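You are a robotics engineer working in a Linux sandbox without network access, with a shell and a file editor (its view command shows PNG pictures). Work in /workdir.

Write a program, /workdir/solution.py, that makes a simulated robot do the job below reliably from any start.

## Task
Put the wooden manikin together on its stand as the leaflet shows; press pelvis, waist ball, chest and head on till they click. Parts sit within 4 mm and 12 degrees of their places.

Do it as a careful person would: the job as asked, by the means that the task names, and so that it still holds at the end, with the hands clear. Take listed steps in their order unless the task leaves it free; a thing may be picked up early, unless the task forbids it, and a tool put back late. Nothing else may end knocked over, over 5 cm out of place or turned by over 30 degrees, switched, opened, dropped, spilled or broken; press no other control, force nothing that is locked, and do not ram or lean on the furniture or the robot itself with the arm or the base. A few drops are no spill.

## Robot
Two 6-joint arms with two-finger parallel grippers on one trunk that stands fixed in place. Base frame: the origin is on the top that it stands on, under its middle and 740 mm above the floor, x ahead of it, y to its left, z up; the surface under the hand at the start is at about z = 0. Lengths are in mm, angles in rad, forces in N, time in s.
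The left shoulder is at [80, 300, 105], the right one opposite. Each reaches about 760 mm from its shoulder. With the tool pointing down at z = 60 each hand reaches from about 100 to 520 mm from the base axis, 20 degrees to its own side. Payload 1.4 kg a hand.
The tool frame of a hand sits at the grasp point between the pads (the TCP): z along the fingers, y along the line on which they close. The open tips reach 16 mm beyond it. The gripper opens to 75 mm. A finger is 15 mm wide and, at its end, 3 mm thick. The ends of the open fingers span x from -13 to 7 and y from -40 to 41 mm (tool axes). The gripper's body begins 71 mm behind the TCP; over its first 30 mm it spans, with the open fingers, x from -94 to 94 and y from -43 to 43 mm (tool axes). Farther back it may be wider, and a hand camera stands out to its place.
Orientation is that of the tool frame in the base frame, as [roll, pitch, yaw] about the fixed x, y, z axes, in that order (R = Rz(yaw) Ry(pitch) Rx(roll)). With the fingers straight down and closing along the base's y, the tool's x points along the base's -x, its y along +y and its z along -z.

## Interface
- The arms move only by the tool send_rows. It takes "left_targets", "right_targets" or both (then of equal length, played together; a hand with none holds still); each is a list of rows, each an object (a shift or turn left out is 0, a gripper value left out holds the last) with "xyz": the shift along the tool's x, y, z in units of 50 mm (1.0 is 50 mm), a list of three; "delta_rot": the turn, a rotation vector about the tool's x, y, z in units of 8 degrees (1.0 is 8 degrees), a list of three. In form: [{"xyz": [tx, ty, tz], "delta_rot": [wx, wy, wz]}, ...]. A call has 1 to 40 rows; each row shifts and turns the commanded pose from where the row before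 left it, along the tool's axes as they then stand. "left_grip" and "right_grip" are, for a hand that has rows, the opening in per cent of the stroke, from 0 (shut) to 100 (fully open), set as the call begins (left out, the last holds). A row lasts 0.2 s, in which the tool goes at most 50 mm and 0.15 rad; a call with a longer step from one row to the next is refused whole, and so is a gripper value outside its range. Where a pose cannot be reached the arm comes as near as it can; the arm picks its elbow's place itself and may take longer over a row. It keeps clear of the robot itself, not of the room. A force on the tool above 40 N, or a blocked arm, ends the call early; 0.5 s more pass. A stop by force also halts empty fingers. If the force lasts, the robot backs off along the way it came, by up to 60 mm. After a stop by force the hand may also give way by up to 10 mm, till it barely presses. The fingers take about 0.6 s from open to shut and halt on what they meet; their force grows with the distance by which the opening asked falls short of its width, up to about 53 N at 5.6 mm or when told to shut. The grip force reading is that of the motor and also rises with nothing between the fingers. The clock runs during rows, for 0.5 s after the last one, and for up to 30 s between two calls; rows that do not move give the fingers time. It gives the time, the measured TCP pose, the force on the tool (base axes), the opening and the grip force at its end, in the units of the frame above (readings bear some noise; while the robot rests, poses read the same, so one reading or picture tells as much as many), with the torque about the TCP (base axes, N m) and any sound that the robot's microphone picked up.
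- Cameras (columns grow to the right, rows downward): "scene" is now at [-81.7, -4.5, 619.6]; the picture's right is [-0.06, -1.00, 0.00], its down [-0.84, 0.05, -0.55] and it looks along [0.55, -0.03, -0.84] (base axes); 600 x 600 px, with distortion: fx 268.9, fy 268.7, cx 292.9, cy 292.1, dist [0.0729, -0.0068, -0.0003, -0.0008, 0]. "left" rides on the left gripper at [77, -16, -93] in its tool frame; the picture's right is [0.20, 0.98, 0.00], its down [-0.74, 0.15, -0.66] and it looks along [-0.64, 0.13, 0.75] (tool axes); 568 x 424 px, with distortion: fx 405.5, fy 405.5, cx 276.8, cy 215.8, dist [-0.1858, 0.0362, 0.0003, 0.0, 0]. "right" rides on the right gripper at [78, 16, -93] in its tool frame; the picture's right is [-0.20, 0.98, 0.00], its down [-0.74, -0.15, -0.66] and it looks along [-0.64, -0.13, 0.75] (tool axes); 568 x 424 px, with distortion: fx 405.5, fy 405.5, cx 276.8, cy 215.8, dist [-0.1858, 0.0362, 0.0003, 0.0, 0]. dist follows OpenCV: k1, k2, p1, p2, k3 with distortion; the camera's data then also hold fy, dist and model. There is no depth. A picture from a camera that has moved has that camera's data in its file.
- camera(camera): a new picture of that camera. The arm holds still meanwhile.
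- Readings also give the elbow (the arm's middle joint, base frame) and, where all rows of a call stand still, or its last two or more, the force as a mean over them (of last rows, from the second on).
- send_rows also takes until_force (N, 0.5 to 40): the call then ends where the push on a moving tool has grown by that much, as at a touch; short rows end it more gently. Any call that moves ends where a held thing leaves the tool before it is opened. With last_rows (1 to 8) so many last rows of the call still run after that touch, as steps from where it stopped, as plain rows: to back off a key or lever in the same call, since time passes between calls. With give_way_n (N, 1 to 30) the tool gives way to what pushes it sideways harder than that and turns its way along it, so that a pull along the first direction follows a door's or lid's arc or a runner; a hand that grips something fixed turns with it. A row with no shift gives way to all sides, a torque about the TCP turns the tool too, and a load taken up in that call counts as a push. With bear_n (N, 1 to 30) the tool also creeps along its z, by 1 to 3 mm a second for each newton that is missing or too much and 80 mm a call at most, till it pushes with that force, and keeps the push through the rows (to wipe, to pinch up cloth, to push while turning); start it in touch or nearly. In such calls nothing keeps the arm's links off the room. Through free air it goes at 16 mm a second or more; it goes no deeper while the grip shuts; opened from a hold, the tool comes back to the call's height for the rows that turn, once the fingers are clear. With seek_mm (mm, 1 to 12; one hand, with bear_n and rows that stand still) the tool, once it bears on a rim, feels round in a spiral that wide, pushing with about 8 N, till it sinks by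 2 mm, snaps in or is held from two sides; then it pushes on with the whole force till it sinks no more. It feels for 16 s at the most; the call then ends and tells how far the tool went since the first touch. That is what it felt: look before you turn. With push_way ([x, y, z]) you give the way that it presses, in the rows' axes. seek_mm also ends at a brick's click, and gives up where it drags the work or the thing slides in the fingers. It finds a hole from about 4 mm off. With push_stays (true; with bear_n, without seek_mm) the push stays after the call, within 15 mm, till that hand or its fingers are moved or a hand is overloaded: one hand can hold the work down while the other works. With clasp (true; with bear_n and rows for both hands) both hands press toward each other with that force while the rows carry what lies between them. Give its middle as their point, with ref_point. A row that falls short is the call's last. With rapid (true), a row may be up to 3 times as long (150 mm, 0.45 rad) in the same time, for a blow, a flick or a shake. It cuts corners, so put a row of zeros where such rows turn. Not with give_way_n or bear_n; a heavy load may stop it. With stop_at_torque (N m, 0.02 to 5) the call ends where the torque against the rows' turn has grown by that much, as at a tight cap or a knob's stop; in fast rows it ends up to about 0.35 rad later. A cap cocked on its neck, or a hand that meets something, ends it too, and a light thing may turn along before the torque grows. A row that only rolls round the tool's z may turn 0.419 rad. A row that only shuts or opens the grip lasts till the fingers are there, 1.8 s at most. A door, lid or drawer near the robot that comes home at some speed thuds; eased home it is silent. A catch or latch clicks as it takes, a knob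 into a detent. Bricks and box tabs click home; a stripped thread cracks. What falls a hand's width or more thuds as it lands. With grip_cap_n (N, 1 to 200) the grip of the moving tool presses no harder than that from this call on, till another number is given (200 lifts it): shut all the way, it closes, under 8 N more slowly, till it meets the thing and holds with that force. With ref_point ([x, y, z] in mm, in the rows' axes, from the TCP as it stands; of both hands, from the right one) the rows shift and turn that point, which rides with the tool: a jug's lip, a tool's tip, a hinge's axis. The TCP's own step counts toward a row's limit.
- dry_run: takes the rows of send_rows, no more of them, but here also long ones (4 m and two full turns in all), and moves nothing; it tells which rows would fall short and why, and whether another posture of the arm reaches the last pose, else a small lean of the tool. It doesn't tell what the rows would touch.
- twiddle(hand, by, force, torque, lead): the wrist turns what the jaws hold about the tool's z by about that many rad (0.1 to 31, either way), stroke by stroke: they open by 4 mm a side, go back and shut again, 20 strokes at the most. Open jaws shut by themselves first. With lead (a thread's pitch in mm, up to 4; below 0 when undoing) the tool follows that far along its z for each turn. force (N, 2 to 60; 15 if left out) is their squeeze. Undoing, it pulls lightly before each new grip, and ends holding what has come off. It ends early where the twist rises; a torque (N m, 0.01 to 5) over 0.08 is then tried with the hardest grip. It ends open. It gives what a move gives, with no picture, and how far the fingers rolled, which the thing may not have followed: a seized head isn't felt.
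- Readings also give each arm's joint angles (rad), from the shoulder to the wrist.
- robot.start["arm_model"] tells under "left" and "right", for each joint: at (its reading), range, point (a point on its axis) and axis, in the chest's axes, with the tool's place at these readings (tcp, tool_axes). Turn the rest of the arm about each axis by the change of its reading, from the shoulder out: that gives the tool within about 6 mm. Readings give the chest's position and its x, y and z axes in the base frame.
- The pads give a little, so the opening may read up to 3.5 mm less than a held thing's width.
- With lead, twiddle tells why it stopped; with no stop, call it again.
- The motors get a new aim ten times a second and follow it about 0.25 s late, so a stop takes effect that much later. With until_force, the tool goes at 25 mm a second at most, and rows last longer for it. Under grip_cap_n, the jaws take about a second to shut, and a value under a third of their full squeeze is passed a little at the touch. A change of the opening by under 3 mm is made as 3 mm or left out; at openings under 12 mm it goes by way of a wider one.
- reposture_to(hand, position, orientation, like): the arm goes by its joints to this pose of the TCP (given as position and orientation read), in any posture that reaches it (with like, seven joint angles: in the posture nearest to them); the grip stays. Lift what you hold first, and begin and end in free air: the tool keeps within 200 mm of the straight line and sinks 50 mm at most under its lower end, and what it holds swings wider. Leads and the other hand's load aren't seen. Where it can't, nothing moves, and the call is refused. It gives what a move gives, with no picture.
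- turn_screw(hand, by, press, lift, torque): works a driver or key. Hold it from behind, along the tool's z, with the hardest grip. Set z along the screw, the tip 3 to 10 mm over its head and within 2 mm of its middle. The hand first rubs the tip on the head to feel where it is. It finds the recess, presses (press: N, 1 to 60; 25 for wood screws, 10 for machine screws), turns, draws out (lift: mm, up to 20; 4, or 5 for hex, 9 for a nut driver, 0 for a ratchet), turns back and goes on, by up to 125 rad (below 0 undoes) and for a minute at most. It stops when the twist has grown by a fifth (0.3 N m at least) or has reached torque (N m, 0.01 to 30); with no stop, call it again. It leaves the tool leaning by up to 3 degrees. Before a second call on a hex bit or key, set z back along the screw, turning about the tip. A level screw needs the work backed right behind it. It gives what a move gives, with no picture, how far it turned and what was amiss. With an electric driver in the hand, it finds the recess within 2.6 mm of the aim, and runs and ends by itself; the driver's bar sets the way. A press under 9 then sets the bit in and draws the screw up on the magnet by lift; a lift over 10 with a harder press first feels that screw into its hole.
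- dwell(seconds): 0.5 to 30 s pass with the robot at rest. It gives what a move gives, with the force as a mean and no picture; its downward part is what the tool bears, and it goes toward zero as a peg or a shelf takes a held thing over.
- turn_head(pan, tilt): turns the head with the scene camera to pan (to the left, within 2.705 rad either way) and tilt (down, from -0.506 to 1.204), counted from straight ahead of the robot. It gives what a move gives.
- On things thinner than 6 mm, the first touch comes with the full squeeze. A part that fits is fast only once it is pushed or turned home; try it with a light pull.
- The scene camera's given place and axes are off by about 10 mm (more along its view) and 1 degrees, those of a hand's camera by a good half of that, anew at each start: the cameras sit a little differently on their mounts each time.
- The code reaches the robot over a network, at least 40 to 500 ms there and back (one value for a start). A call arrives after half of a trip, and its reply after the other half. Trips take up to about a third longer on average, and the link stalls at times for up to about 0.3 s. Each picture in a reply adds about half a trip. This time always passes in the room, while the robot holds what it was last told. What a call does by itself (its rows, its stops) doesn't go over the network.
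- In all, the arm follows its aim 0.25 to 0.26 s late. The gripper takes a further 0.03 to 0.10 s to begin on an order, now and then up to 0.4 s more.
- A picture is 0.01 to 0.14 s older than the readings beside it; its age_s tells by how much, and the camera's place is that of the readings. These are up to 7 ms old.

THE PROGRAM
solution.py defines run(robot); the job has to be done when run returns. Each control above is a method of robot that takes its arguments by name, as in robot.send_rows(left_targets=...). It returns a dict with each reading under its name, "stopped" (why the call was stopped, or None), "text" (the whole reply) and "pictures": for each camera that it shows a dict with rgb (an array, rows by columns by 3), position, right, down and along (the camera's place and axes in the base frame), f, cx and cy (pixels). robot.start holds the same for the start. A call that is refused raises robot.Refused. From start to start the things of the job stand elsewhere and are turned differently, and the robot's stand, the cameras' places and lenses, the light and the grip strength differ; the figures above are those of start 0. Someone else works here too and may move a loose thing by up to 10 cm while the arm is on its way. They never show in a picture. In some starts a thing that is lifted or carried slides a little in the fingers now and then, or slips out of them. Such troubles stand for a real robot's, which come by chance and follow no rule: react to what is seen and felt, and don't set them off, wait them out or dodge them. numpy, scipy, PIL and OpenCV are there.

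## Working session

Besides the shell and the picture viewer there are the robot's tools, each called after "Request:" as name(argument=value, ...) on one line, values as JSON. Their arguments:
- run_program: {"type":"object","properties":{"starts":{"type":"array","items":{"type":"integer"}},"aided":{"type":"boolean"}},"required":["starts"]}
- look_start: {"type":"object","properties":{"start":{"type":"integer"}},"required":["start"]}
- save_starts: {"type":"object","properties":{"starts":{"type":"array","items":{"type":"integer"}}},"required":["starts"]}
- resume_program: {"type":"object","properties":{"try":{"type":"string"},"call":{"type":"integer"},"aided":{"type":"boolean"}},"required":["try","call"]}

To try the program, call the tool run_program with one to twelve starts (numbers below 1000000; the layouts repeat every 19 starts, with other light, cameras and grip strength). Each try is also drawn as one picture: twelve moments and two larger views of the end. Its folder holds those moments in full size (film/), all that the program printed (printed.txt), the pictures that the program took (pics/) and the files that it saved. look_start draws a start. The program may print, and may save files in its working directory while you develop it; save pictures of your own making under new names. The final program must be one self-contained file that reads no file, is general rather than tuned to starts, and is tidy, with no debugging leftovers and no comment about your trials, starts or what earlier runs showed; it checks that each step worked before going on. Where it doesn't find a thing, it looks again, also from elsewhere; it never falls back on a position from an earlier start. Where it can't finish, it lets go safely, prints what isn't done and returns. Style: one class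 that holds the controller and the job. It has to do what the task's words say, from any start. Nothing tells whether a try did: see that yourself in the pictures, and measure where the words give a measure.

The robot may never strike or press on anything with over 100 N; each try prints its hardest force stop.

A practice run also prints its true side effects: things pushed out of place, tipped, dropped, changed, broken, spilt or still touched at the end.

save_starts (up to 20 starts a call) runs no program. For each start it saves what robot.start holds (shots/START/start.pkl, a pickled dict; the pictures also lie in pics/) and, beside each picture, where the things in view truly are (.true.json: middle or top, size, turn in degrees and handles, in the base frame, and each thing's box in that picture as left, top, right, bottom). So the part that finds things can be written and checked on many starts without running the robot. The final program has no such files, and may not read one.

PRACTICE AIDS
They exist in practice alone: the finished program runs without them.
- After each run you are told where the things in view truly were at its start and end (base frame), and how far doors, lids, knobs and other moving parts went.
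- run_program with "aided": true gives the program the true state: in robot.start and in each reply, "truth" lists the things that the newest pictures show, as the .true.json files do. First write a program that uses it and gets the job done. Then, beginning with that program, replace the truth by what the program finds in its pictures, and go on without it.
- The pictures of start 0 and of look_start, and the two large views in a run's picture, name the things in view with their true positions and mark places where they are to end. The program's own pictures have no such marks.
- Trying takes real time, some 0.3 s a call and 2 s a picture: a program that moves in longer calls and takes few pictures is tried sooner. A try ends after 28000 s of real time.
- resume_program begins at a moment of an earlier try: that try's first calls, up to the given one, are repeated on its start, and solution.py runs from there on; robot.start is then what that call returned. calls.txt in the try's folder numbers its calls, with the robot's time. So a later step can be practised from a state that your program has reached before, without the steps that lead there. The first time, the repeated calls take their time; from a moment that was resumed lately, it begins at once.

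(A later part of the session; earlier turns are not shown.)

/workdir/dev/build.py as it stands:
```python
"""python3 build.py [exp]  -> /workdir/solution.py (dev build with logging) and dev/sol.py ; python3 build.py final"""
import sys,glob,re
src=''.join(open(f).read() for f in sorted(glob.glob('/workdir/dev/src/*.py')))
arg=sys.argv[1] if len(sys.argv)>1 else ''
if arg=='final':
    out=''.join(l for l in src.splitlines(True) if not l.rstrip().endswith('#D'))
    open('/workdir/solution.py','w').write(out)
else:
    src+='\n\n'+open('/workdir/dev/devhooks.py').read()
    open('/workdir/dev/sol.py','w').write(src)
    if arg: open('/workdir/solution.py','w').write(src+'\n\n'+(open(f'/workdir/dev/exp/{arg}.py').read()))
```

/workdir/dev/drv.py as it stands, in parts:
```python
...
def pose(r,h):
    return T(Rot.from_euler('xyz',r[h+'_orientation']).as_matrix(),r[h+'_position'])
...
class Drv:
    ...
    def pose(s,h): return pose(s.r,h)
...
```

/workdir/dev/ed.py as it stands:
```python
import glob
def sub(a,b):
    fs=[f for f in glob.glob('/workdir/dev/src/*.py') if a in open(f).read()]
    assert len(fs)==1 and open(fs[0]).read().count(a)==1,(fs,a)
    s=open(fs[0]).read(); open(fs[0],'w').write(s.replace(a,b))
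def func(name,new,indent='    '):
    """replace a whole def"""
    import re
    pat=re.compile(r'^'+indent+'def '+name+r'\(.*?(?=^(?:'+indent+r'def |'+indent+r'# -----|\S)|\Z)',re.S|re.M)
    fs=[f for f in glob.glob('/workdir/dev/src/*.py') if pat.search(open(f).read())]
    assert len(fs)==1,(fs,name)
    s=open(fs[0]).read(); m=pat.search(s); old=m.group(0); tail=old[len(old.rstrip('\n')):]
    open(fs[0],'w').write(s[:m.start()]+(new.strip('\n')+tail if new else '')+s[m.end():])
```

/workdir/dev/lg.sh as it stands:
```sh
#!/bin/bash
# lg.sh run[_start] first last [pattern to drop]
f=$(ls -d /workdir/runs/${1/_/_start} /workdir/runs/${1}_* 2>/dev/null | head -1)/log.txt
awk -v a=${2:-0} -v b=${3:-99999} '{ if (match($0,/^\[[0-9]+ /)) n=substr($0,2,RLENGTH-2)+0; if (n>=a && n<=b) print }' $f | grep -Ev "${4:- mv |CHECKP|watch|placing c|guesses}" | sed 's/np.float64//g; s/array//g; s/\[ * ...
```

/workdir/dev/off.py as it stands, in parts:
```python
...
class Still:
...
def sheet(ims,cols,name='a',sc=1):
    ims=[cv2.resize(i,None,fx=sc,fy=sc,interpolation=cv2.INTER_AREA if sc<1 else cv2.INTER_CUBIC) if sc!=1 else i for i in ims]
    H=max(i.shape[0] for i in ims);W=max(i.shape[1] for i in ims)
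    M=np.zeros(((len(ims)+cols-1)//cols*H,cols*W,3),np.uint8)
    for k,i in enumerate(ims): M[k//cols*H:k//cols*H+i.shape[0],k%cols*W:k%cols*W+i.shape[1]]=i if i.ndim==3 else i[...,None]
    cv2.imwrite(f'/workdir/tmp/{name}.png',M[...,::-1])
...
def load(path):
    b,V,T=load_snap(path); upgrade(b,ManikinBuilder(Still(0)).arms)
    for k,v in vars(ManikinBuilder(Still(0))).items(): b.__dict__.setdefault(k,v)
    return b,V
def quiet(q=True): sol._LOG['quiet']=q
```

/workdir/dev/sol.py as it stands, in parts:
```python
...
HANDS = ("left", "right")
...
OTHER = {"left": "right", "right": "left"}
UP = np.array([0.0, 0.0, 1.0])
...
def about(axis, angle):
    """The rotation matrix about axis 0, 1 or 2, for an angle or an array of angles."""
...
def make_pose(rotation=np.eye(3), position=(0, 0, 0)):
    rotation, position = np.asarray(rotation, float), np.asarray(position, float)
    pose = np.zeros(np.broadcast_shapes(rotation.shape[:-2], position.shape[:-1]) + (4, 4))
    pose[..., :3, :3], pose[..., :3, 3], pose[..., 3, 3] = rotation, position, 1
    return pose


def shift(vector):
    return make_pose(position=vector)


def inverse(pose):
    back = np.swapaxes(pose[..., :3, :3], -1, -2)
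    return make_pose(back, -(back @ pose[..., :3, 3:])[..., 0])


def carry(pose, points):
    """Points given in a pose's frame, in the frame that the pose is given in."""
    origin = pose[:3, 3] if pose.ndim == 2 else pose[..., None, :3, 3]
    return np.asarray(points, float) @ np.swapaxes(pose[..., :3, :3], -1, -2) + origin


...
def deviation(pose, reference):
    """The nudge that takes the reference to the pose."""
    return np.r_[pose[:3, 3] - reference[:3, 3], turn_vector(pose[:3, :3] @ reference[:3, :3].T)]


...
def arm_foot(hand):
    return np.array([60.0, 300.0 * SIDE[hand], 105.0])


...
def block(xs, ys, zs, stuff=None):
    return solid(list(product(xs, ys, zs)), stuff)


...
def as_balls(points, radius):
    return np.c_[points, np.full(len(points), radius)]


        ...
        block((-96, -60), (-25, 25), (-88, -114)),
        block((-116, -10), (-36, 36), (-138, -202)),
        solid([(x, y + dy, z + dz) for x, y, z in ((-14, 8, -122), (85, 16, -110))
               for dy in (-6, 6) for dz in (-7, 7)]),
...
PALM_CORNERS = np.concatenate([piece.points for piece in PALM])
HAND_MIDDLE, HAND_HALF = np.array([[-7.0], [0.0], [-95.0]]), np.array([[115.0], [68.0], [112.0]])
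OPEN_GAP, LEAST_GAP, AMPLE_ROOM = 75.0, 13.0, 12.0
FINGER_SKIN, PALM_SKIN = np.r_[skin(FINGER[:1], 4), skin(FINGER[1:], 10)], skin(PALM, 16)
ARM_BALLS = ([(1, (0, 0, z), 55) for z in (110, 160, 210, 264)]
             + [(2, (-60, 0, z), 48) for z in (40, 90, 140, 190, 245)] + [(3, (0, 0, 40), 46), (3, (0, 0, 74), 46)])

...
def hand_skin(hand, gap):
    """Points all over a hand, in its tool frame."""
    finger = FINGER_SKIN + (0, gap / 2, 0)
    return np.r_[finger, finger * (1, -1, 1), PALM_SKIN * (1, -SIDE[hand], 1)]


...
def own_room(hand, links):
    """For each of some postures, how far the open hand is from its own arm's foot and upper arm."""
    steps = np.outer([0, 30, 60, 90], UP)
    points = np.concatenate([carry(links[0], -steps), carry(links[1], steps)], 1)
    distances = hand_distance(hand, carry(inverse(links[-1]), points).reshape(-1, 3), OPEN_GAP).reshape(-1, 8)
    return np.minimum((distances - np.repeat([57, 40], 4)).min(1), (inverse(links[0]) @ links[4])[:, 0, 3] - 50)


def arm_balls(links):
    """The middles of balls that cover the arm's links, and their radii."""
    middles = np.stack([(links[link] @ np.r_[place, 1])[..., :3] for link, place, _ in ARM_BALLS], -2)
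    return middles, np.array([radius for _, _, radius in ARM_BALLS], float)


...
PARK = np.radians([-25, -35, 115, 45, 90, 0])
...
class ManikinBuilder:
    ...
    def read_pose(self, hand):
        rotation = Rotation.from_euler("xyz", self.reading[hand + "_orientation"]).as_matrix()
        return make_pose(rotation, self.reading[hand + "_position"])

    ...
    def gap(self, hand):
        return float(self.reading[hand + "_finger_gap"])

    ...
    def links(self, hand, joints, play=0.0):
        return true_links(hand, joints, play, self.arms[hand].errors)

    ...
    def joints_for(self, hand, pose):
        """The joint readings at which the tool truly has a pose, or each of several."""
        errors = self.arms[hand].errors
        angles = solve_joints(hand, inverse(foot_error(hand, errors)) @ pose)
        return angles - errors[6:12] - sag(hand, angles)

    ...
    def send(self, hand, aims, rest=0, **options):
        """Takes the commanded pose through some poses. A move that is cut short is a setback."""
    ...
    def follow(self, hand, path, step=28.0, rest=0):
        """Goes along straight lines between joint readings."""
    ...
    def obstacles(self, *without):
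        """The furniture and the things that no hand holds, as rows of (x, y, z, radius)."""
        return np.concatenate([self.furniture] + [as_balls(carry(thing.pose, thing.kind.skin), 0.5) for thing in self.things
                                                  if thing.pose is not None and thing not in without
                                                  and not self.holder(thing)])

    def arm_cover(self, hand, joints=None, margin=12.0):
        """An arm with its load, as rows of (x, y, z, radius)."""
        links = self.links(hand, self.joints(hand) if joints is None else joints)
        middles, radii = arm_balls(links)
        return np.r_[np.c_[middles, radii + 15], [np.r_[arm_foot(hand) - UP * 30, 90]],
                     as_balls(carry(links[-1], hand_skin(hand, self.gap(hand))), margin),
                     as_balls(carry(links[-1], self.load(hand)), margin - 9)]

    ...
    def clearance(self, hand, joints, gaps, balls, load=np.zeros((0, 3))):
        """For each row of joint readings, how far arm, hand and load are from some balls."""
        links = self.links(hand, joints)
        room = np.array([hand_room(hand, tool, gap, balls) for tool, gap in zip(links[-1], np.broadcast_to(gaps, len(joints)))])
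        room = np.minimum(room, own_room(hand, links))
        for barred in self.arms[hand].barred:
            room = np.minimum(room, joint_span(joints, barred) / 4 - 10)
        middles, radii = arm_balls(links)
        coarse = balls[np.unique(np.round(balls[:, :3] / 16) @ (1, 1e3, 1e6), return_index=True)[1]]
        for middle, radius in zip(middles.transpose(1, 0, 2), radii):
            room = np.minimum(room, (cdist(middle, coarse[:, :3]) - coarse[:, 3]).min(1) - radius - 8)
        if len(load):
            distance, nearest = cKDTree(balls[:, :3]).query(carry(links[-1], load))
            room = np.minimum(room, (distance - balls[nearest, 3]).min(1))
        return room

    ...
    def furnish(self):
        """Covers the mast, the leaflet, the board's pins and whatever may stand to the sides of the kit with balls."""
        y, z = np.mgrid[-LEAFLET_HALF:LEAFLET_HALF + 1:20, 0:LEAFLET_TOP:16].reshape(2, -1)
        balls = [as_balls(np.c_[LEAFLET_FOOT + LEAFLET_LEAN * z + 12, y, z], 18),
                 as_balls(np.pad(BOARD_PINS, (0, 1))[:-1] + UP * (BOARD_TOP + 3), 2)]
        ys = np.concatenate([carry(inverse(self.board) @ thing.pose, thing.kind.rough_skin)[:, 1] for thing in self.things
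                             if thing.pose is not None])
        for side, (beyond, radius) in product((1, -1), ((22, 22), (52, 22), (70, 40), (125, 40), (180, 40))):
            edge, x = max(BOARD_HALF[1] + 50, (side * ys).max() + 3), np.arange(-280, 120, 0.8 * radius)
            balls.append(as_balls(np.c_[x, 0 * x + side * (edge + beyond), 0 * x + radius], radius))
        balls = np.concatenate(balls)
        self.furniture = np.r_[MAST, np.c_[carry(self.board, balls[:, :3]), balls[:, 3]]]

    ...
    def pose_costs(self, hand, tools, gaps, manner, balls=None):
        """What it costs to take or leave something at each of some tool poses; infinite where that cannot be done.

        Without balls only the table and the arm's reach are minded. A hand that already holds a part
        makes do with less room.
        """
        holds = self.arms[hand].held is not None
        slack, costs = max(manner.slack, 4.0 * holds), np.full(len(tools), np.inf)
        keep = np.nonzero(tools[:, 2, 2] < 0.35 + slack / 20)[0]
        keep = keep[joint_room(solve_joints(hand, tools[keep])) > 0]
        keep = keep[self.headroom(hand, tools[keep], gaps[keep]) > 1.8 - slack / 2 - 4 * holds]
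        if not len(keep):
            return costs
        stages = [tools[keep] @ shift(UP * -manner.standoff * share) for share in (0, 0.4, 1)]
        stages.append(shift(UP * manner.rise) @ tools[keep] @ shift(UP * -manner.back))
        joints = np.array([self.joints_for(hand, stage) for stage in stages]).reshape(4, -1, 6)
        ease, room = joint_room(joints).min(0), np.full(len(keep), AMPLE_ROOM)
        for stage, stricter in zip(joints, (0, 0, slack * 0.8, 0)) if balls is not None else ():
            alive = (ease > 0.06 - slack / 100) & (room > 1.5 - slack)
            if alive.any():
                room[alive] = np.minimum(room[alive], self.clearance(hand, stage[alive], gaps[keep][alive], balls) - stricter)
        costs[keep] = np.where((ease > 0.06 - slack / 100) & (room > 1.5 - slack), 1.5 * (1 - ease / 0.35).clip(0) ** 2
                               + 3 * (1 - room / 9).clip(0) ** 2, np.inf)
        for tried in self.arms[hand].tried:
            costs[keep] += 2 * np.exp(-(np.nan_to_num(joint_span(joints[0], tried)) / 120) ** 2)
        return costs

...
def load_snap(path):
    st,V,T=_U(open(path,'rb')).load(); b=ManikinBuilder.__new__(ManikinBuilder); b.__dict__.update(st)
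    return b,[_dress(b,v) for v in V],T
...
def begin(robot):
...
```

View /workdir/tmp/a.png

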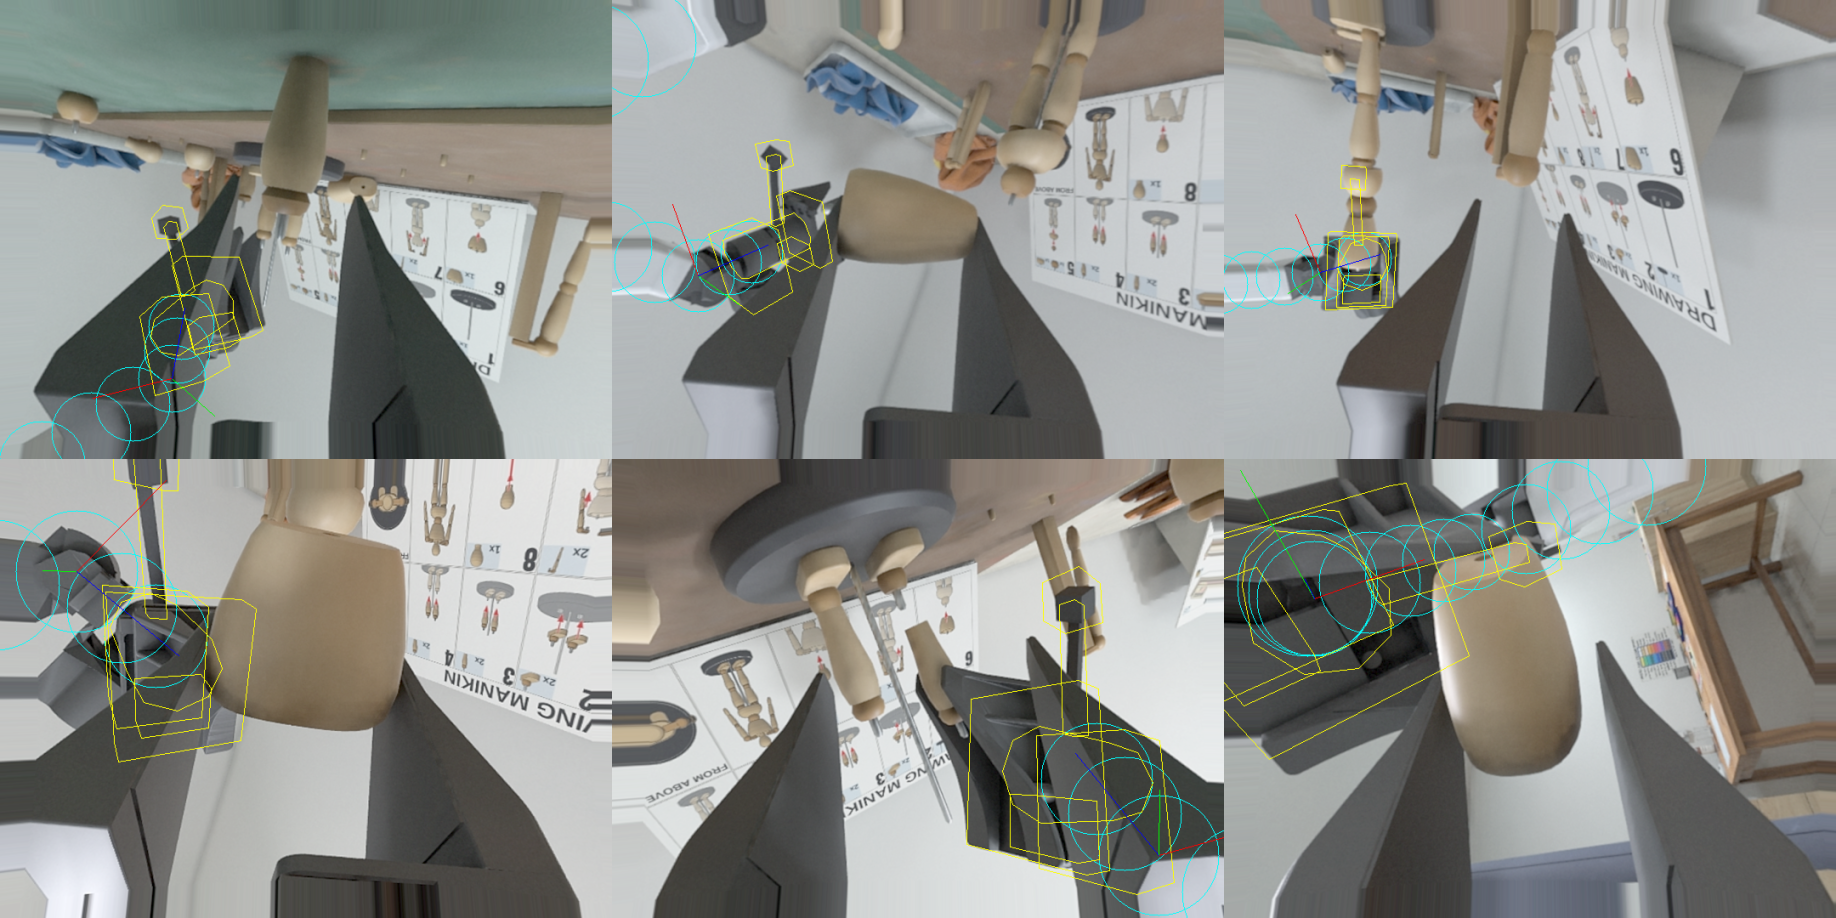

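```bash
cd /workdir/dev; cat > /tmp/v.py <<'EOF'
from off import *
quiet()
ims=[]
for n in (2,11):
    s=Still(n).start; p=s['pictures']['scene']; b,_=load(f'/workdir/tmp/lay_{n}.pkl')
    R=np.array([p[k] for k in('right','down','along')]); 
    xs,ys=np.mgrid[400:-600:-2.5,700:-900:-2.5]; P=carry(b.board,np.stack([xs,ys,0*xs],-1).reshape(-1,3))
    uv=cv2.projectPoints((P-p['position'])@R.T,np.zeros(3),np.zeros(3),np.array([[p['f'],0,p['cx']],[0,p['fy'],p['cy']],[0,0,1.]]),np.array(p['dist']))[0].reshape(*xs.shape,2).astype(np.float32)
    im=cv2.remap(p['rgb'],uv[...,0],uv[...,1],cv2.INTER_LINEAR)
    for y in range(-800,700,100): cv2.line(im,(int((700-y)/2.5),0),(int((700-y)/2.5),400),(255,0,0) if y%500==0 else (0,0,255),1) if abs(y)>=400 else 0
    for x in (200,300): cv2.line(im,(0,int((400-x)/2.5)),(640,int((400-x)/2.5)),(0,0,255),1)
    ims.append(im)
sheet(ims,2)
EOF
./r /tmp/v.py && echo ok
```

```text
ok
```

View /workdir/tmp/a.png

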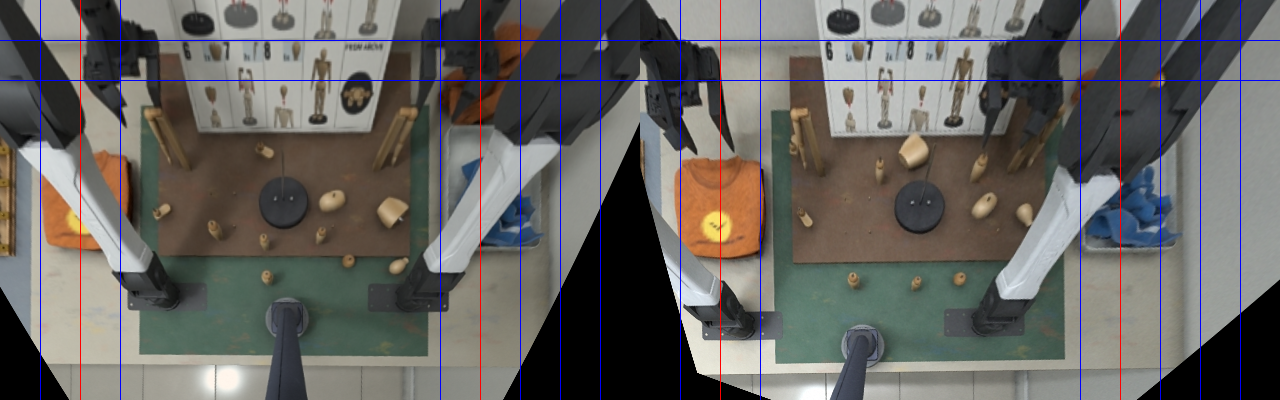

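```bash
cd /workdir/dev; W=175 ./lg.sh 031_11 538 547 'CHECKP|watch|guesses'; echo; W=175 ./lg.sh 031_18 122 173 'CHECKP|watch|guesses|placing' | cut -c1-250 | grep -v "^\[1[45][0-9] " 
```

```text
[538 1374s] mv r 27 at [141.7 -169.8 63.1] lag [-8.4 -4.3 1.1] F [-0.1, -0.3, 1.7] gap 73.1 0.1 ['stops so far: 1']
[539 1375s] recheck chest [0.73 -0.1 -0.01 0.77 -2.3 0.25] 0.79 178
[540 1376s] mv r 3 at [142.9 -180.2 48.1] lag [-9. -6.3 4.8] F [0.3, 2.2, 3.9] gap 73.1 0.4 ['stops so far: 1']
[541 1378s] mv r 5 at [146.1 -188.3 30.9] lag [-8.5 -6.8 5.8] F [-1.3, -0.3, 2.7] gap 73.1 0.2 ['stops so far: 1']
[542 1378s] mv r 2 at [148.5 -184.9 24. ] lag [-9.2 -6.5 1.9] F [-0.4, -0.7, 0.1] gap 73.1 0.1 ['stops so far: 1']
[543 1379s] mv r 2 at [150.8 -183.3 23.8] lag [-9.9 -7.2 0.9] F [-0.5, -2.3, -0.6] gap 73.1 0.1 ['stops so far: 1']
[544 1380s] close 0.02 227 [0. 0. 0. 0. 0. 0.] [4.26 1.66 1.37]
[545 1381s] mv r 1 {'right_grip': 0.0, 'grip_cap_n': 30.0} at [150.5 -181.6 22.2] lag [-10.5 -5.5 -0.7] F [-0.6, -5.8, 0.1] gap 56.5 31.1 ['stops so far: 1']
[546 1382s] mv r 1 {'right_grip': 100.0} at [150.8 -181.6 22.3] lag [-10.1 -5.4 -0.6] F [0.6, -0.4, -0.5] gap 74.5 0.0 ['stops so far: 1']
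[547 1383s] mv r 5 at [151.1 -164.7 58.1] lag [-7.6 -4.5 -2.3] F [-1.0, -4.9, -2.1] gap 74.5 0.2 ['stops so far: 1']
[547 1383s] SETBACK the fingers missed the chest
[547 1383s] Traceback (most recent call last):
 File "solution.py", line 2031, in build
 self.advance([seat for seat in empty if seat.kind is empty[0].kind])
 ~~~~~~~~~~~~^^^^^^^^^^^^^^^^^^^^^^^^^^^^^^^^^^^^^^^^^^^^^^^^^^^^^^^^
 File "solution.py", line 1995, in advance
 self.take_next(seats[0].kind, [self.seat_pose(seat) for seat in seats])
 ~~~~~~~~~~~~~~^^^^^^^^^^^^^^^^^^^^^^^^^^^^^^^^^^^^^^^^^^^^^^^^^^^^^^^^^
 File "solution.py", line 1955, in take_next
 return self.pick(plan)
 ~~~~~~~~~^^^^^^
 File "solution.py", line 1754, in pick
 if not self.close_on(plan):
 ~~~~~~~~~~~~~^^^^^^
 File "solution.py", line 1735, in close_on
 raise Setback(f"the fingers missed the {thing.kind.name}")
RuntimeError: the fingers missed the chest

During handling of the above exception, another exception occurred:

Traceback (most recent call last):
 File "solution.py", line 2143, in run
 try: b.build()
 ~~~~~~~^^
 File "solution.py", line 2034, in build
 log('SETBACK',setback); self.count_setback() #D
 ~~~~~~~~~~~~~~~~~~^^
 File "solution.py", line 2137, in _count
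 if _LOG['n']>_LOG.get('most',6): raise Exception('too many setbacks')
 ^^^^^^^^^^^^^^^^^^^^^^^^^^^^^^^^^^^^
Exception: too many setbacks


[122 338s] recheck foot [3.18 -2.9 2.42 5.11 7.08 -4.24] 0.57 101
[122 341s] PLAN foot left hand over 15 5.48 [160.17 46.39 11.72] 45.2 [-10.8 7.36 -2.17] [0. -0.67 0.74]
[123 343s] mv l 1 {'left_grip': 80.3} at [146.4 52.7 63.5] lag [-0.6 1.9 0.2] F [-1.6, 4.2, -3.6] gap 60.3 0.0 
[124 345s] mv l 13 at [135.9 62.5 54.7] lag [-1.6 -0.1 4.2] F [-0.5, -1.2, 0.7] gap 60.3 0.0 
[125 346s] recheck foot [-0.56 0.83 1.19 1.57 -0.67 -0.48] 0.67 97
[126 347s] mv l 2 at [140.5 53.9 37.8] lag [-2.5 1.8 1.5] F [-1.3, 0.5, 2.0] gap 60.3 0.0 
[127 348s] mv l 5 at [148.5 41.9 23.9] lag [-1.4 0.3 3.2] F [-0.8, 0.0, 1.2] gap 60.3 0.0 
[128 349s] mv l 2 at [150.1 42. 21.9] lag [-1.2 0.4 3.4] F [-0.7, 0.4, 0.2] gap 60.3 0.1 
[129 350s] close 0.56 124 [-0.34 0.15 0.43 0.3 -0.2 -1.81] [-0.26 0.24 -0.85]
[130 351s] mv l 1 {'left_grip': 0.0, 'grip_cap_n': 30.0} at [149.9 42.2 20.6] lag [-1.4 0.6 2. ] F [-0.2, -0.4, 0.5] gap 44.4 30.2 
[131 354s] mv l 8 at [149.7 44.3 48.1] lag [-1.1 2.2 -0.8] F [-1.0, 1.0, -1.1] gap 44.4 30.4 
[132 355s] in hand [-1.42 -1.59 0.09 3. 2.34 -1.22] 0.55 100
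[132 360s] handover 4.28 put down None
[133 369s] mv l 14 at [253.9 29.4 281. ] lag [-1.9 -0.1 0.4] F [0.0, -0.5, 1.0] gap 44.4 30.0 
[134 370s] in hand [0.63 -0.62 0.88 4.78 2.73 -1.05] 0.72 102
[134 375s] handover 4.28 put down None
[135 383s] mv l 6 at [291.5 42.9 294.8] lag [-1.6 0.9 -0.5] F [-1.3, 0.0, -1.3] gap 44.4 30.4 
[136 383s] in hand [0.74 -0.9 0.51 6.62 0.77 0.83] 0.72 99
[136 388s] handover 4.28 put down None
[137 396s] mv l 8 at [266.2 115.7 302.1] lag [-0.9 0.4 2.8] F [0.7, -0.2, 2.1] gap 44.4 30.2 
[138 396s] in hand [0.21 -0.25 0.3 0.37 -0.86 -1.52] 0.74 96
[139 404s] mv r 28 at [260.6 38.7 336.8] lag [0.1 0.7 -1.2] F [2.5, 1.3, 1.4] gap 13.8 0.1 
[160 490s] mv r 2 at [312. 49.1 186.3] lag [-1.1 -0. 2.8] F [0.7, -0.7, 1.0] gap 13.8 0.1 
[161 491s] close 0.61 46 [-1.16 -0.09 -0.6 -1.7 -1.16 7.73] [1.1 3.85 -0.15]
[162 493s] mv r 6 at [314.4 52.5 184.3] lag [0.1 -0.4 0.4] F [-1.7, -1.1, -0.6] gap 13.8 0.0 
[163 495s] mv r 1 {'right_grip': 0.0, 'grip_cap_n': 30.0} at [314.5 52.6 185.4] lag [0.3 -0.4 1.5] F [-1.1, -0.7, 0.6] gap 3.7 32.6 
[164 496s] mv l 1 at [277.4 63.7 174.9] lag [-0.7 -0.1 0.3] F [0.2, -1.4, -1.8] gap 44.4 30.7 
[165 497s] mv l 1 {'left_grip': 75.9} at [277. 64.4 175.1] lag [-1. 0.7 0.5] F [0.3, -0.3, -1.7] gap 57.3 0.1 
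[166 500s] mv l 11 at [225.3 90. 191.2] lag [-0.7 0.3 -1.4] F [0.8, -1.4, -1.2] gap 57.3 0.1 
[168 501s] in hand [0.54 0.55 -0.31 -2.34 1.18 0.23] 0.67 187
[169 503s] mv l 1 {'left_grip': 100.0} at [224.8 90.2 191.4] lag [-1.2 0.4 -1.2] F [1.4, -0.8, -1.3] gap 75.0 0.2 
[170 510s] mv r 19 at [320.3 -117.4 84.8] lag [-0.6 0.7 1.4] F [0.7, -5.1, -0.2] gap 3.7 32.0 
[171 515s] mv l 24 at [331.6 73.3 203.7] lag [-49.1 25.1 127.8] F [-2.0, 0.4, -2.6] gap 75.0 0.0 ['left hand out of reach, approached as far as the arm can: row 15 (row 15: th
[171 515s] SETBACK the left arm stopped: out of reach
[173 520s] mv r 10 at [320.4 -117.6 85. ] lag [-0.4 0.4 1.5] F [0.2, 0.7, 1.1] gap 3.7 32.3 ['right hand out of reach, approached as far as the arm can: row 1 (row 1: the arm 
[173 520s] SETBACK the right arm stopped: out of reach
```

```bash
cd /workdir/dev; W=120 ./lg.sh 031_18 139 159 'CHECKP|watch|guesses|placing| mv '; grep -h "out of reach, appr" ../runs/031_start18/log.txt | sed 's/.*out of reach, approached as far as the arm can//' | cut -c1-200; W=200 ./lg.sh 031_18 543 554 'CHECKP|watch|guesses'; W=200 ./lg.sh 031_18 600 624 'CHECKP|watch|guesses' | head -32 | sed 's/F \[/F[/; s/\[.stops so.*//' | cut -c1-170
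```

```text
[140 405s] recheck foot [3.04 6.08 0.48 -3.2 -1.75 3.16] 0.39 37
[140 413s] handover 4.29 put down None
[143 428s] in hand [0.28 -0.24 0.37 0.31 -0.49 -0.58] 0.74 95
[145 434s] recheck foot [3.39 4.2 -0.64 -2.4 -0.05 4.1 ] 0.39 37
[145 439s] handover 4.29 put down None
[147 446s] in hand [0.22 -0.14 0.01 0.67 -0.24 -0.62] 0.74 95
[149 449s] recheck foot [3.08 6.05 -0.87 -3.13 -0.81 4.03] 0.41 35
[149 454s] handover 4.29 put down None
[151 465s] in hand [-0.19 0.29 0.15 0.47 -0.1 -0.58] 0.73 98
[153 468s] recheck foot [2.26 7.11 -0.73 -3.3 -2. 3.93] 0.39 35
[153 473s] handover 4.29 put down None
[155 481s] in hand [-1.01 0.25 -0.35 0.09 -0.36 0.1 ] 0.65 105
[157 485s] recheck foot [-0.96 0.93 0.17 -1.61 -1.11 7.79] 0.41 42
: row 15 (row 15: the arm would meet the other arm; short by 21.0 mm and 0.105 rad)']
: row 1 (row 1: the arm would meet the other arm; short by 22.0 mm and 0.0 rad)']
: row 1 (row 1: the arm can't take that pose from this posture; short by 0.0 mm and 0.07 rad)"]
[543 1415s] LEFT left arm [0.41 0.13 0.81 -2.45 -0.03 3.68] 0.55 169 False
[543 1417s] PLAN arm right put down 8 17.59 [418.65 -366.35 144.38] 13.6 [10.05 29.29 -66.88] [-0.91 0.05 -0.4 ]
[544 1420s] mv r 1 {'right_grip': 28.8} at [277.5 -168.4 287.1] lag [0.6 0.4 -3.6] F [-0.6, -0.3, -1.2] gap 22.1 0.0 
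[545 1424s] mv r 19 at [372.8 -392.1 93.6] lag [0.8 -0.2 0.3] F [5.0, 0.7, 2.3] gap 22.1 0.1 
[546 1424s] recheck arm [-0.78 1.26 -0.38 0.03 -0.16 -0.14] 0.74 133
[547 1425s] mv r 2 at [388.1 -392.4 82.1] lag [-1.2 0.2 -2.6] F [-5.4, 1.3, 0.1] gap 22.1 0.0 
[548 1427s] mv r 5 at [406.1 -393.3 73.2] lag [-1.4 0.3 -3.5] F [-2.0, 0.0, -0.3] gap 22.1 0.0 
[549 1429s] mv r 2 at [407.1 -393.8 74.6] lag [-1.6 -0.2 -4.4] F [-2.0, -1.4, -1.1] gap 22.1 0.0 
[550 1430s] close 0.46 138 [0. 0. 0. 0. 0. 0.] [0.67 0.59 1.98]
[551 1433s] mv r 1 {'right_grip': 0.0, 'grip_cap_n': 30.0} at [407.7 -394.1 74.9] lag [-1. -0.5 -4.1] F [-0.3, -0.5, 0.3] gap 12.2 27.8 
[552 1437s] mv r 6 at [400.7 -393.4 76.8] lag [-7.8 -0.2 -22.5] F [2.9, -0.8, -3.1] gap 12.2 28.3 
[553 1439s] in hand [0.77 1.14 -0.5 -1.18 -0.9 -0.88] 0.58 70
[553 1439s] placing costs [inf inf inf inf] 11.08
[554 1463s] mv r 36 at [301.4 -293.4 301.2] lag [125.3 -121.5 259.1] F [-0.4, -1.1, 2.0] gap 0.0 0.1 stopped in row 14 (right hand): the held thing left the tool; the commanded pose is now the measure
[554 1463s] SETBACK the right arm stopped: stopped in row 14 (right hand): the held thing left the tool; the commanded pose is now the measured one
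[600 1718s] mv r 2 at [299. -414.8 239.2] lag [-1.8 -1.2 -3.3] F[-0.6, 0.6, -1.2] gap 0.0 0.1 
[600 1718s] search [200. -350. 0.] 4
[600 1718s] blob [192. -337.] 10.84 arm 0.1 324
[600 1719s] blob [219. -277.] 9.04 arm 0.11 283
[600 1719s] blob [234. -238.] 8.93 arm -0.02 295
[600 1719s] blob [219. -361.] 7.89 arm -0.03 344
[600 1719s] blob [219. -313.] 6.29 arm 0.14 305
[600 1720s] blob [186. -376.] 3.82 arm 0.13 239
[600 1720s] blob [339. -304.] 3.1 arm 0.08 187
[600 1720s] blob [246. -337.] 2.8 arm 0.17 336
[600 1720s] blob [186. -301.] 2.79 arm 0.14 301
[600 1721s] blob [258. -211.] 1.91 arm 0.13 274
[600 1721s] blob [267. -304.] 1.47 arm 0.73 183
[600 1722s] PLAN arm left hand over 15 10.62 [208.9 -361.02 22.81] 13.6 [-4.76 22.38 -77.83] [0.43 0.68 0.59]
[601 1725s] mv r 2 at [299. -414.8 239.2] lag [-1.8 -1.2 -3.3] F[-2.2, 0.8, -1.0] gap 0.0 0.0 
[601 1725s] SETBACK the left arm finds no clear way
[601 1727s] PLAN arm right put down 15 12.23 [208.9 -361.02 22.81] 16.6 [-11. 23.48 -21.73] [1. -0. -0.]
[602 1728s] mv r 1 {'right_grip': 42.1} at [299.2 -414.3 239.2] lag [-1.6 -0.7 -3.3] F[-1.0, -0.6, -0.8] gap 32.0 0.1 
[603 1731s] mv r 21 at [241.4 -362.2 73.8] lag [-0.5 -2.1 0.8] F[-0.2, -0.8, 1.3] gap 32.0 0.0 
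[604 1732s] recheck arm [-1.11 1.08 1.94 0.05 -1.11 -0.32] 0.67 163
[605 1733s] mv r 2 at [238.3 -356.7 55.6] lag [-0.7 -1.3 -0.3] F[1.3, -0.3, 0.8] gap 32.0 0.0 
[606 1736s] mv r 5 at [241.9 -354.5 38. ] lag [3.9 -3. 1.8] F[-1.4, -0.6, 1.5] gap 32.0 0.1 
[607 1739s] mv r 2 at [241.3 -353.9 36.4] lag [5.8 -4.8 1.4] F[1.9, -1.7, 1.1] gap 32.0 0.0 
[608 1741s] mv r 2 at [240.5 -352.5 36.1] lag [7.1 -5.4 1.2] F[2.0, -1.8, 1.7] gap 32.0 0.0 
[609 1742s] close 0.52 179 [-2.51 0.65 0.12 0.31 1.76 -0.17] [-4.3 1.96 -0.48]
[610 1745s] mv r 2 at [239.9 -351.6 35.7] lag [10.2 -6.2 1.5] F[0.3, -1.1, 1.4] gap 32.0 0.1 
[611 1748s] mv r 2 at [239. -350.8 35.4] lag [12. -6.2 1.3] F[3.6, -3.0, 2.1] gap 32.0 0.0 
[612 1750s] mv r 2 at [236.5 -350.3 35.4] lag [11.4 -5.8 1.2] F[2.6, -1.4, 2.1] gap 32.0 0.1 
[613 1754s] mv r 1 {'right_grip': 0.0, 'grip_cap_n': 30.0} at [231.2 -349.4 36.2] lag [5.9 -5.5 1.8] F[5.8, 0.3, 0.6] gap 15.4 30.5 
[614 1759s] mv r 8 at [230.6 -347.3 60.2] lag [5.4 -2.8 -4.3] F[1.0, -0.2, -3.2] gap 15.4 30.5 
[615 1761s] in hand [-1.62 -0.4 1.59 -2.86 2.82 -0.3 ] 0.48 112
[615 1761s] placing costs [10.92 inf inf inf] 10.9
```

```bash
cd /workdir/dev; cat > /tmp/e1.py <<'EOF'
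from ed import *
sub('''        block((-116, -10), (-36, 36), (-138, -202)),
''','')
sub('''HAND_MIDDLE, HAND_HALF = np.array([[-7.0], [0.0], [-95.0]]), np.array([[115.0], [68.0], [112.0]])''','''HAND_MIDDLE, HAND_HALF = np.array([[3.0], [0.0], [-90.0]]), np.array([[105.0], [68.0], [107.0]])''')
sub('''ARM_BALLS = ([(1, (0, 0, z), 55) for z in (110, 160, 210, 264)]
             + [(2, (-60, 0, z), 48) for z in (40, 90, 140, 190, 245)] + [(3, (0, 0, 40), 46), (3, (0, 0, 74), 46)])''',
'''ARM_BALLS = ([(1, (0, 0, z), 55) for z in (60, 110, 160, 210, 264)] + [(2, (-60, 0, z), 48) for z in (40, 90, 140, 190, 245)]
             + [(3, (0, 0, 40), 46), (3, (0, 0, 74), 46), (3, (-42, 0, 74), 44)])''')
func('arm_cover','''
    def link_cover(self, hand, joints):
        """An arm without its hand, as rows of (x, y, z, radius)."""
        middles, radii = arm_balls(self.links(hand, joints))
        return np.r_[np.c_[middles, radii + 15], [np.r_[arm_foot(hand) - UP * 30, 90]]]

    def arm_cover(self, hand, joints=None, margin=12.0):
        """An arm with its hand and load, as rows of (x, y, z, radius)."""
        joints = self.joints(hand) if joints is None else joints
        tool = self.links(hand, joints)[-1]
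        return np.r_[self.link_cover(hand, joints), as_balls(carry(tool, hand_skin(hand, self.gap(hand))), margin),
                     as_balls(carry(tool, self.load(hand)), margin - 9)]
''')
sub('''        room = np.minimum(room, own_room(hand, links))
''','''        middles, radii = arm_balls(links)
        room = np.min([room, own_room(hand, links), (middles[..., 2] - radii).min(1) - 2], 0)
''')
sub('''        middles, radii = arm_balls(links)
        coarse =''','''        coarse =''')
sub('''        for stage, stricter in zip(joints, (0, 0, slack * 0.8, 0)) if balls is not None else ():
''','''        balls = None if balls is None else np.r_[balls, self.link_cover(OTHER[hand], PARK)]
        for stage, stricter in zip(joints, (0, 0, slack * 0.8, 0)) if balls is not None else ():
''')
sub('''        """Covers the mast, the leaflet, the board's pins and whatever may stand to the sides of the kit with balls."""''',
'''        """Covers mast, leaflet, pins, walls and whatever may stand to the sides of the kit with balls."""''')
sub('''        ys = np.concatenate([carry(inverse(self.board)''','''        for wall in (np.mgrid[-480:280:70, -720:-719, 30:600:70], np.mgrid[345:346, -650:660:70, 30:500:70]):
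            balls.append(as_balls(wall.reshape(3, -1).T, 70))
        ys = np.concatenate([carry(inverse(self.board)''')
EOF
./r /tmp/e1.py; python3 build.py main; cat > /tmp/v.py <<'EOF'
from off import *
quiet()
def pair(b):
    A={h:arm_balls(b.links(h,b.joints(h))) for h in HANDS}; H={h:carry(b.tool(h),hand_skin(h,b.gap(h))) for h in HANDS}
    D=cdist(A['left'][0],A['right'][0])-A['left'][1][:,None]-A['right'][1]
    print(' ball-ball',D.min().round(),np.unravel_index(D.argmin(),D.shape),[('ball',h,(cdist(A[h][0],H[OTHER[h]]).min(1)-A[h][1]).min().round(),(cdist(A[h][0],H[OTHER[h]]).min(1)-A[h][1]).argmin()) for h in HANDS],'hand-hand',cdist(H['left'],H['right']).min().round())
for f in ('12/ck_0332','18/ck_0172','18/ck_0174'):
    b,_,_=load_snap(f'/workdir/runs/031_start{f}.pkl'); pair(b)
b,V,T=load_snap('/workdir/runs/031_start11/v_0520_held.pkl'); print(b.clearance('right',b.joints('right')[None],60,b.obstacles()))
EOF
./r /tmp/v.py 2>&1 | sed 's/np.[a-z]*64//g'
```

```text
 ball-ball 83.0 ((12), (12)) [('ball', 'left', (132.0), (12)), ('ball', 'right', (11.0), (12))] hand-hand 54.0
 ball-ball 109.0 ((11), (12)) [('ball', 'left', (152.0), (11)), ('ball', 'right', (23.0), (12))] hand-hand 68.0
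 ball-ball 109.0 ((11), (12)) [('ball', 'left', (152.0), (11)), ('ball', 'right', (23.0), (12))] hand-hand 68.0
[-5.71]
```

```bash
cd /workdir/dev; cat > exp/resync.py <<'EOF'
def run(robot):
    b=begin(robot); h='left'; arm=b.arms[h]
    b.follow(h,[b.joints(h)-(0,.35,0,0,0,0)]); b.follow(h,[PARK],rest=2)
    def rp(pose):
        t=b.reading['t']
        try:
            b.reading=b.robot.reposture_to(hand=h,position=pose[:3,3].tolist(),orientation=Rotation.from_matrix(pose[:3,:3]).as_euler('xyz').tolist(),like=b.reading[h+'_joint angles'])
            arm.aim=pose; print('rp',round(b.reading['t']-t,1),deviation(b.read_pose(h),pose)*[1,1,1,57,57,57],[l for l in b.reading['text'].split('\n') if not l.startswith(('left_','right_','t:','chest','head pan','left joints','right joints'))])
        except robot.Refused as e: print('refused',e)
    def probe():
        for d in (0,30,-30):
            b.send(h,[shift(UP*d)@arm.aim],2); print('   lag',deviation(b.read_pose(h),arm.aim)*[1,1,1,57,57,57])
    probe(); rp(b.read_pose(h)); probe()
    try: b.send(h,[shift((-40*k,-10*k,0))@arm.aim for k in range(1,9)],1)
    except Setback as e: print(e,b.reading['text'][-400:])
    try: probe()
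    except Setback as e: print(e)
    rp(b.read_pose(h))
    try: probe()
    except Setback as e: print(e)
    b.follow(h,[PARK],rest=2); q=b.joints_for(h,make_pose(about(1,np.pi),(200,300,60))); b.follow(h,[q],rest=2)
    try: b.send(h,[shift(-UP*8*k)@arm.aim for k in range(1,8)]+[shift(-UP*56)@arm.aim],1,until_force=6)
    except Setback as e: print(e)
    print(b.tool(h)[:3,3]); rp(b.read_pose(h)); rp(shift(UP*5)@b.read_pose(h)); b.send(h,[shift(UP*40)@arm.aim],2); probe()
    print(b.robot.dry_run(left_targets=[{'xyz':[0,0,0]}]))
EOF
python3 build.py resync
```

```text
(no output)
```

Request:
run_program(starts=[0])

```text
start 0: the program crashed; ended at 27 s after 19 calls; force stops 0; side effects: none; picture: runs/032_start0/film.png
truly, at the start (base frame, mm): manikin foot middle [224.0, 218.0, 25.0], turned 157.0 degrees; manikin shin middle [381.0, 49.0, 44.0], turned -43.0 degrees; manikin thigh middle [231.0, 35.0, 46.0], turned -99.0 degrees; manikin foot middle [468.0, 127.0, 25.0], turned -140.0 degrees; manikin shin middle [215.0, 95.0, 44.0], turned -165.0 degrees; manikin thigh middle [221.0, -139.0, 46.0], turned 63.0 degrees; manikin arm middle [425.0, 211.0, 88.0], turned 90.0 degrees; manikin arm middle [425.0, -281.0, 88.0], turned -90.0 degrees; manikin pelvis middle [148.0, -69.0, 21.0], turned -13.0 degrees; manikin waist ball middle [307.0, -177.0, 26.0], turned -152.0 degrees; manikin chest middle [440.0, -23.0, 27.0], turned 173.0 degrees; manikin head middle [196.0, -292.0, 17.0], turned -118.0 degrees; folded orange t-shirt middle [335.0, 432.0, 31.0], turned -89.0 degrees; folded orange t-shirt middle [343.0, 437.0, 10.0], turned -91.0 degrees; blue towel middle [329.0, -541.0, 27.0], its own corners [[376.0, -579.0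, 7.0], [429.0, -474.0, 9.0], [271.0, -449.0, 7.0], [244.0, -633.0, 50.0]], 24% lying open; white tray middle [370.0, -540.0, 13.0], turned -90.0 degrees
truly, at the end (base frame, mm): manikin foot middle [224.0, 218.0, 25.0], turned 157.0 degrees; manikin shin middle [381.0, 49.0, 44.0], turned -43.0 degrees; manikin thigh middle [231.0, 35.0, 46.0], turned -99.0 degrees; manikin foot middle [468.0, 127.0, 25.0], turned -140.0 degrees; manikin shin middle [215.0, 95.0, 44.0], turned -165.0 degrees; manikin thigh middle [221.0, -139.0, 46.0], turned 63.0 degrees; manikin arm middle [425.0, 211.0, 88.0], turned 90.0 degrees; manikin arm middle [425.0, -281.0, 88.0], turned -90.0 degrees; manikin pelvis middle [148.0, -69.0, 21.0], turned -13.0 degrees; manikin waist ball middle [307.0, -177.0, 26.0], turned -152.0 degrees; manikin chest middle [440.0, -23.0, 27.0], turned 173.0 degrees; manikin head middle [196.0, -292.0, 17.0], turned -118.0 degrees; folded orange t-shirt middle [335.0, 432.0, 31.0], turned -89.0 degrees; folded orange t-shirt middle [343.0, 437.0, 10.0], turned -91.0 degrees; blue towel middle [329.0, -541.0, 27.0], its own corners [[376.0, -579.0, 7.0], [429.0, -474.0, 9.0], [271.0, -449.0, 7.0], [244.0, -633.0, 50.0]], 24% lying open; white tray middle [370.0, -540.0, 13.0], turned -90.0 degrees
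   lag [-1.79  2.48 -0.06  0.1   0.61  0.39]
   lag [-0.49  1.98 -0.66  0.22 -0.03  0.28]
   lag [ 2.31 -0.72 -0.46 -0.05  0.23 -0.02]
rp 0.9 [-0.1 -0.1  0.1  0.   0.   0. ] []
   lag [-0.1  0.   0.1  0.   0.   0. ]
   lag [ 1.   -0.5  -1.4   0.05 -0.1  -0.11]
   lag [ 0.5   0.3  -0.9  -0.12  0.26 -0.  ]
the left arm stopped: out of reach rce: [-2.9, 1.2, -0.8]
right_moment: [-0.02, -0.03, -0.05]
right_finger_gap: 75.0
right_grip_force: 0.1
right_joint angles: [0.009, 0.089, 0.0, 1.737, 1.333, 1.562, 0.009]
right_elbow: [104.1, -300.1, 368.0]
left joints allow a turn about the tool's z of: [0.524, 0.0]
chest position: [-0.1, -0.2, 105.0]
chest axes: [[1.0, 0.0, 0.0], [0.0, 1.0, 0.0], [0.0, 0.0, 1.0]]
head pan, tilt: [-0.058, 0.993]
   lag [-0.7   1.3  -0.5   0.18  0.21 -0.31]
   lag [ 1.2   1.6   0.6   0.37  1.06 -0.18]
   lag [ 0.   -0.1   3.9   0.11  0.93 -0.2 ]
rp 0.8 [ 0.2  -0.4  -0.1  -0.2   0.03 -0.07] []
   lag [ 0.2  -0.4  -0.1  -0.2   0.03 -0.07]
   lag [ 1.2   2.9   1.3   1.    0.01 -0.  ]
   lag [-0.5  -0.3   1.5  -0.14  0.06  0.08]
Traceback (most recent call last):
  File "solution.py", line 2167, in run
    b.follow(h,[PARK],rest=2); q=b.joints_for(h,make_pose(about(1,np.pi),(200,300,60))); b.follow(h,[q],rest=2)
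                                                                                         ~~~~~~~~^^^^^^^^^^^^^^
  File "solution.py", line 1052, in follow
    self.send(hand, aims, rest)
    ~~~~~~~~~^^^^^^^^^^^^^^^^^^
  File "solution.py", line 1003, in send
    raise Setback(f"the {hand} arm stopped: {self.reading['stopped'] or 'out of reach'}")
RuntimeError: the left arm stopped: out of reach
```

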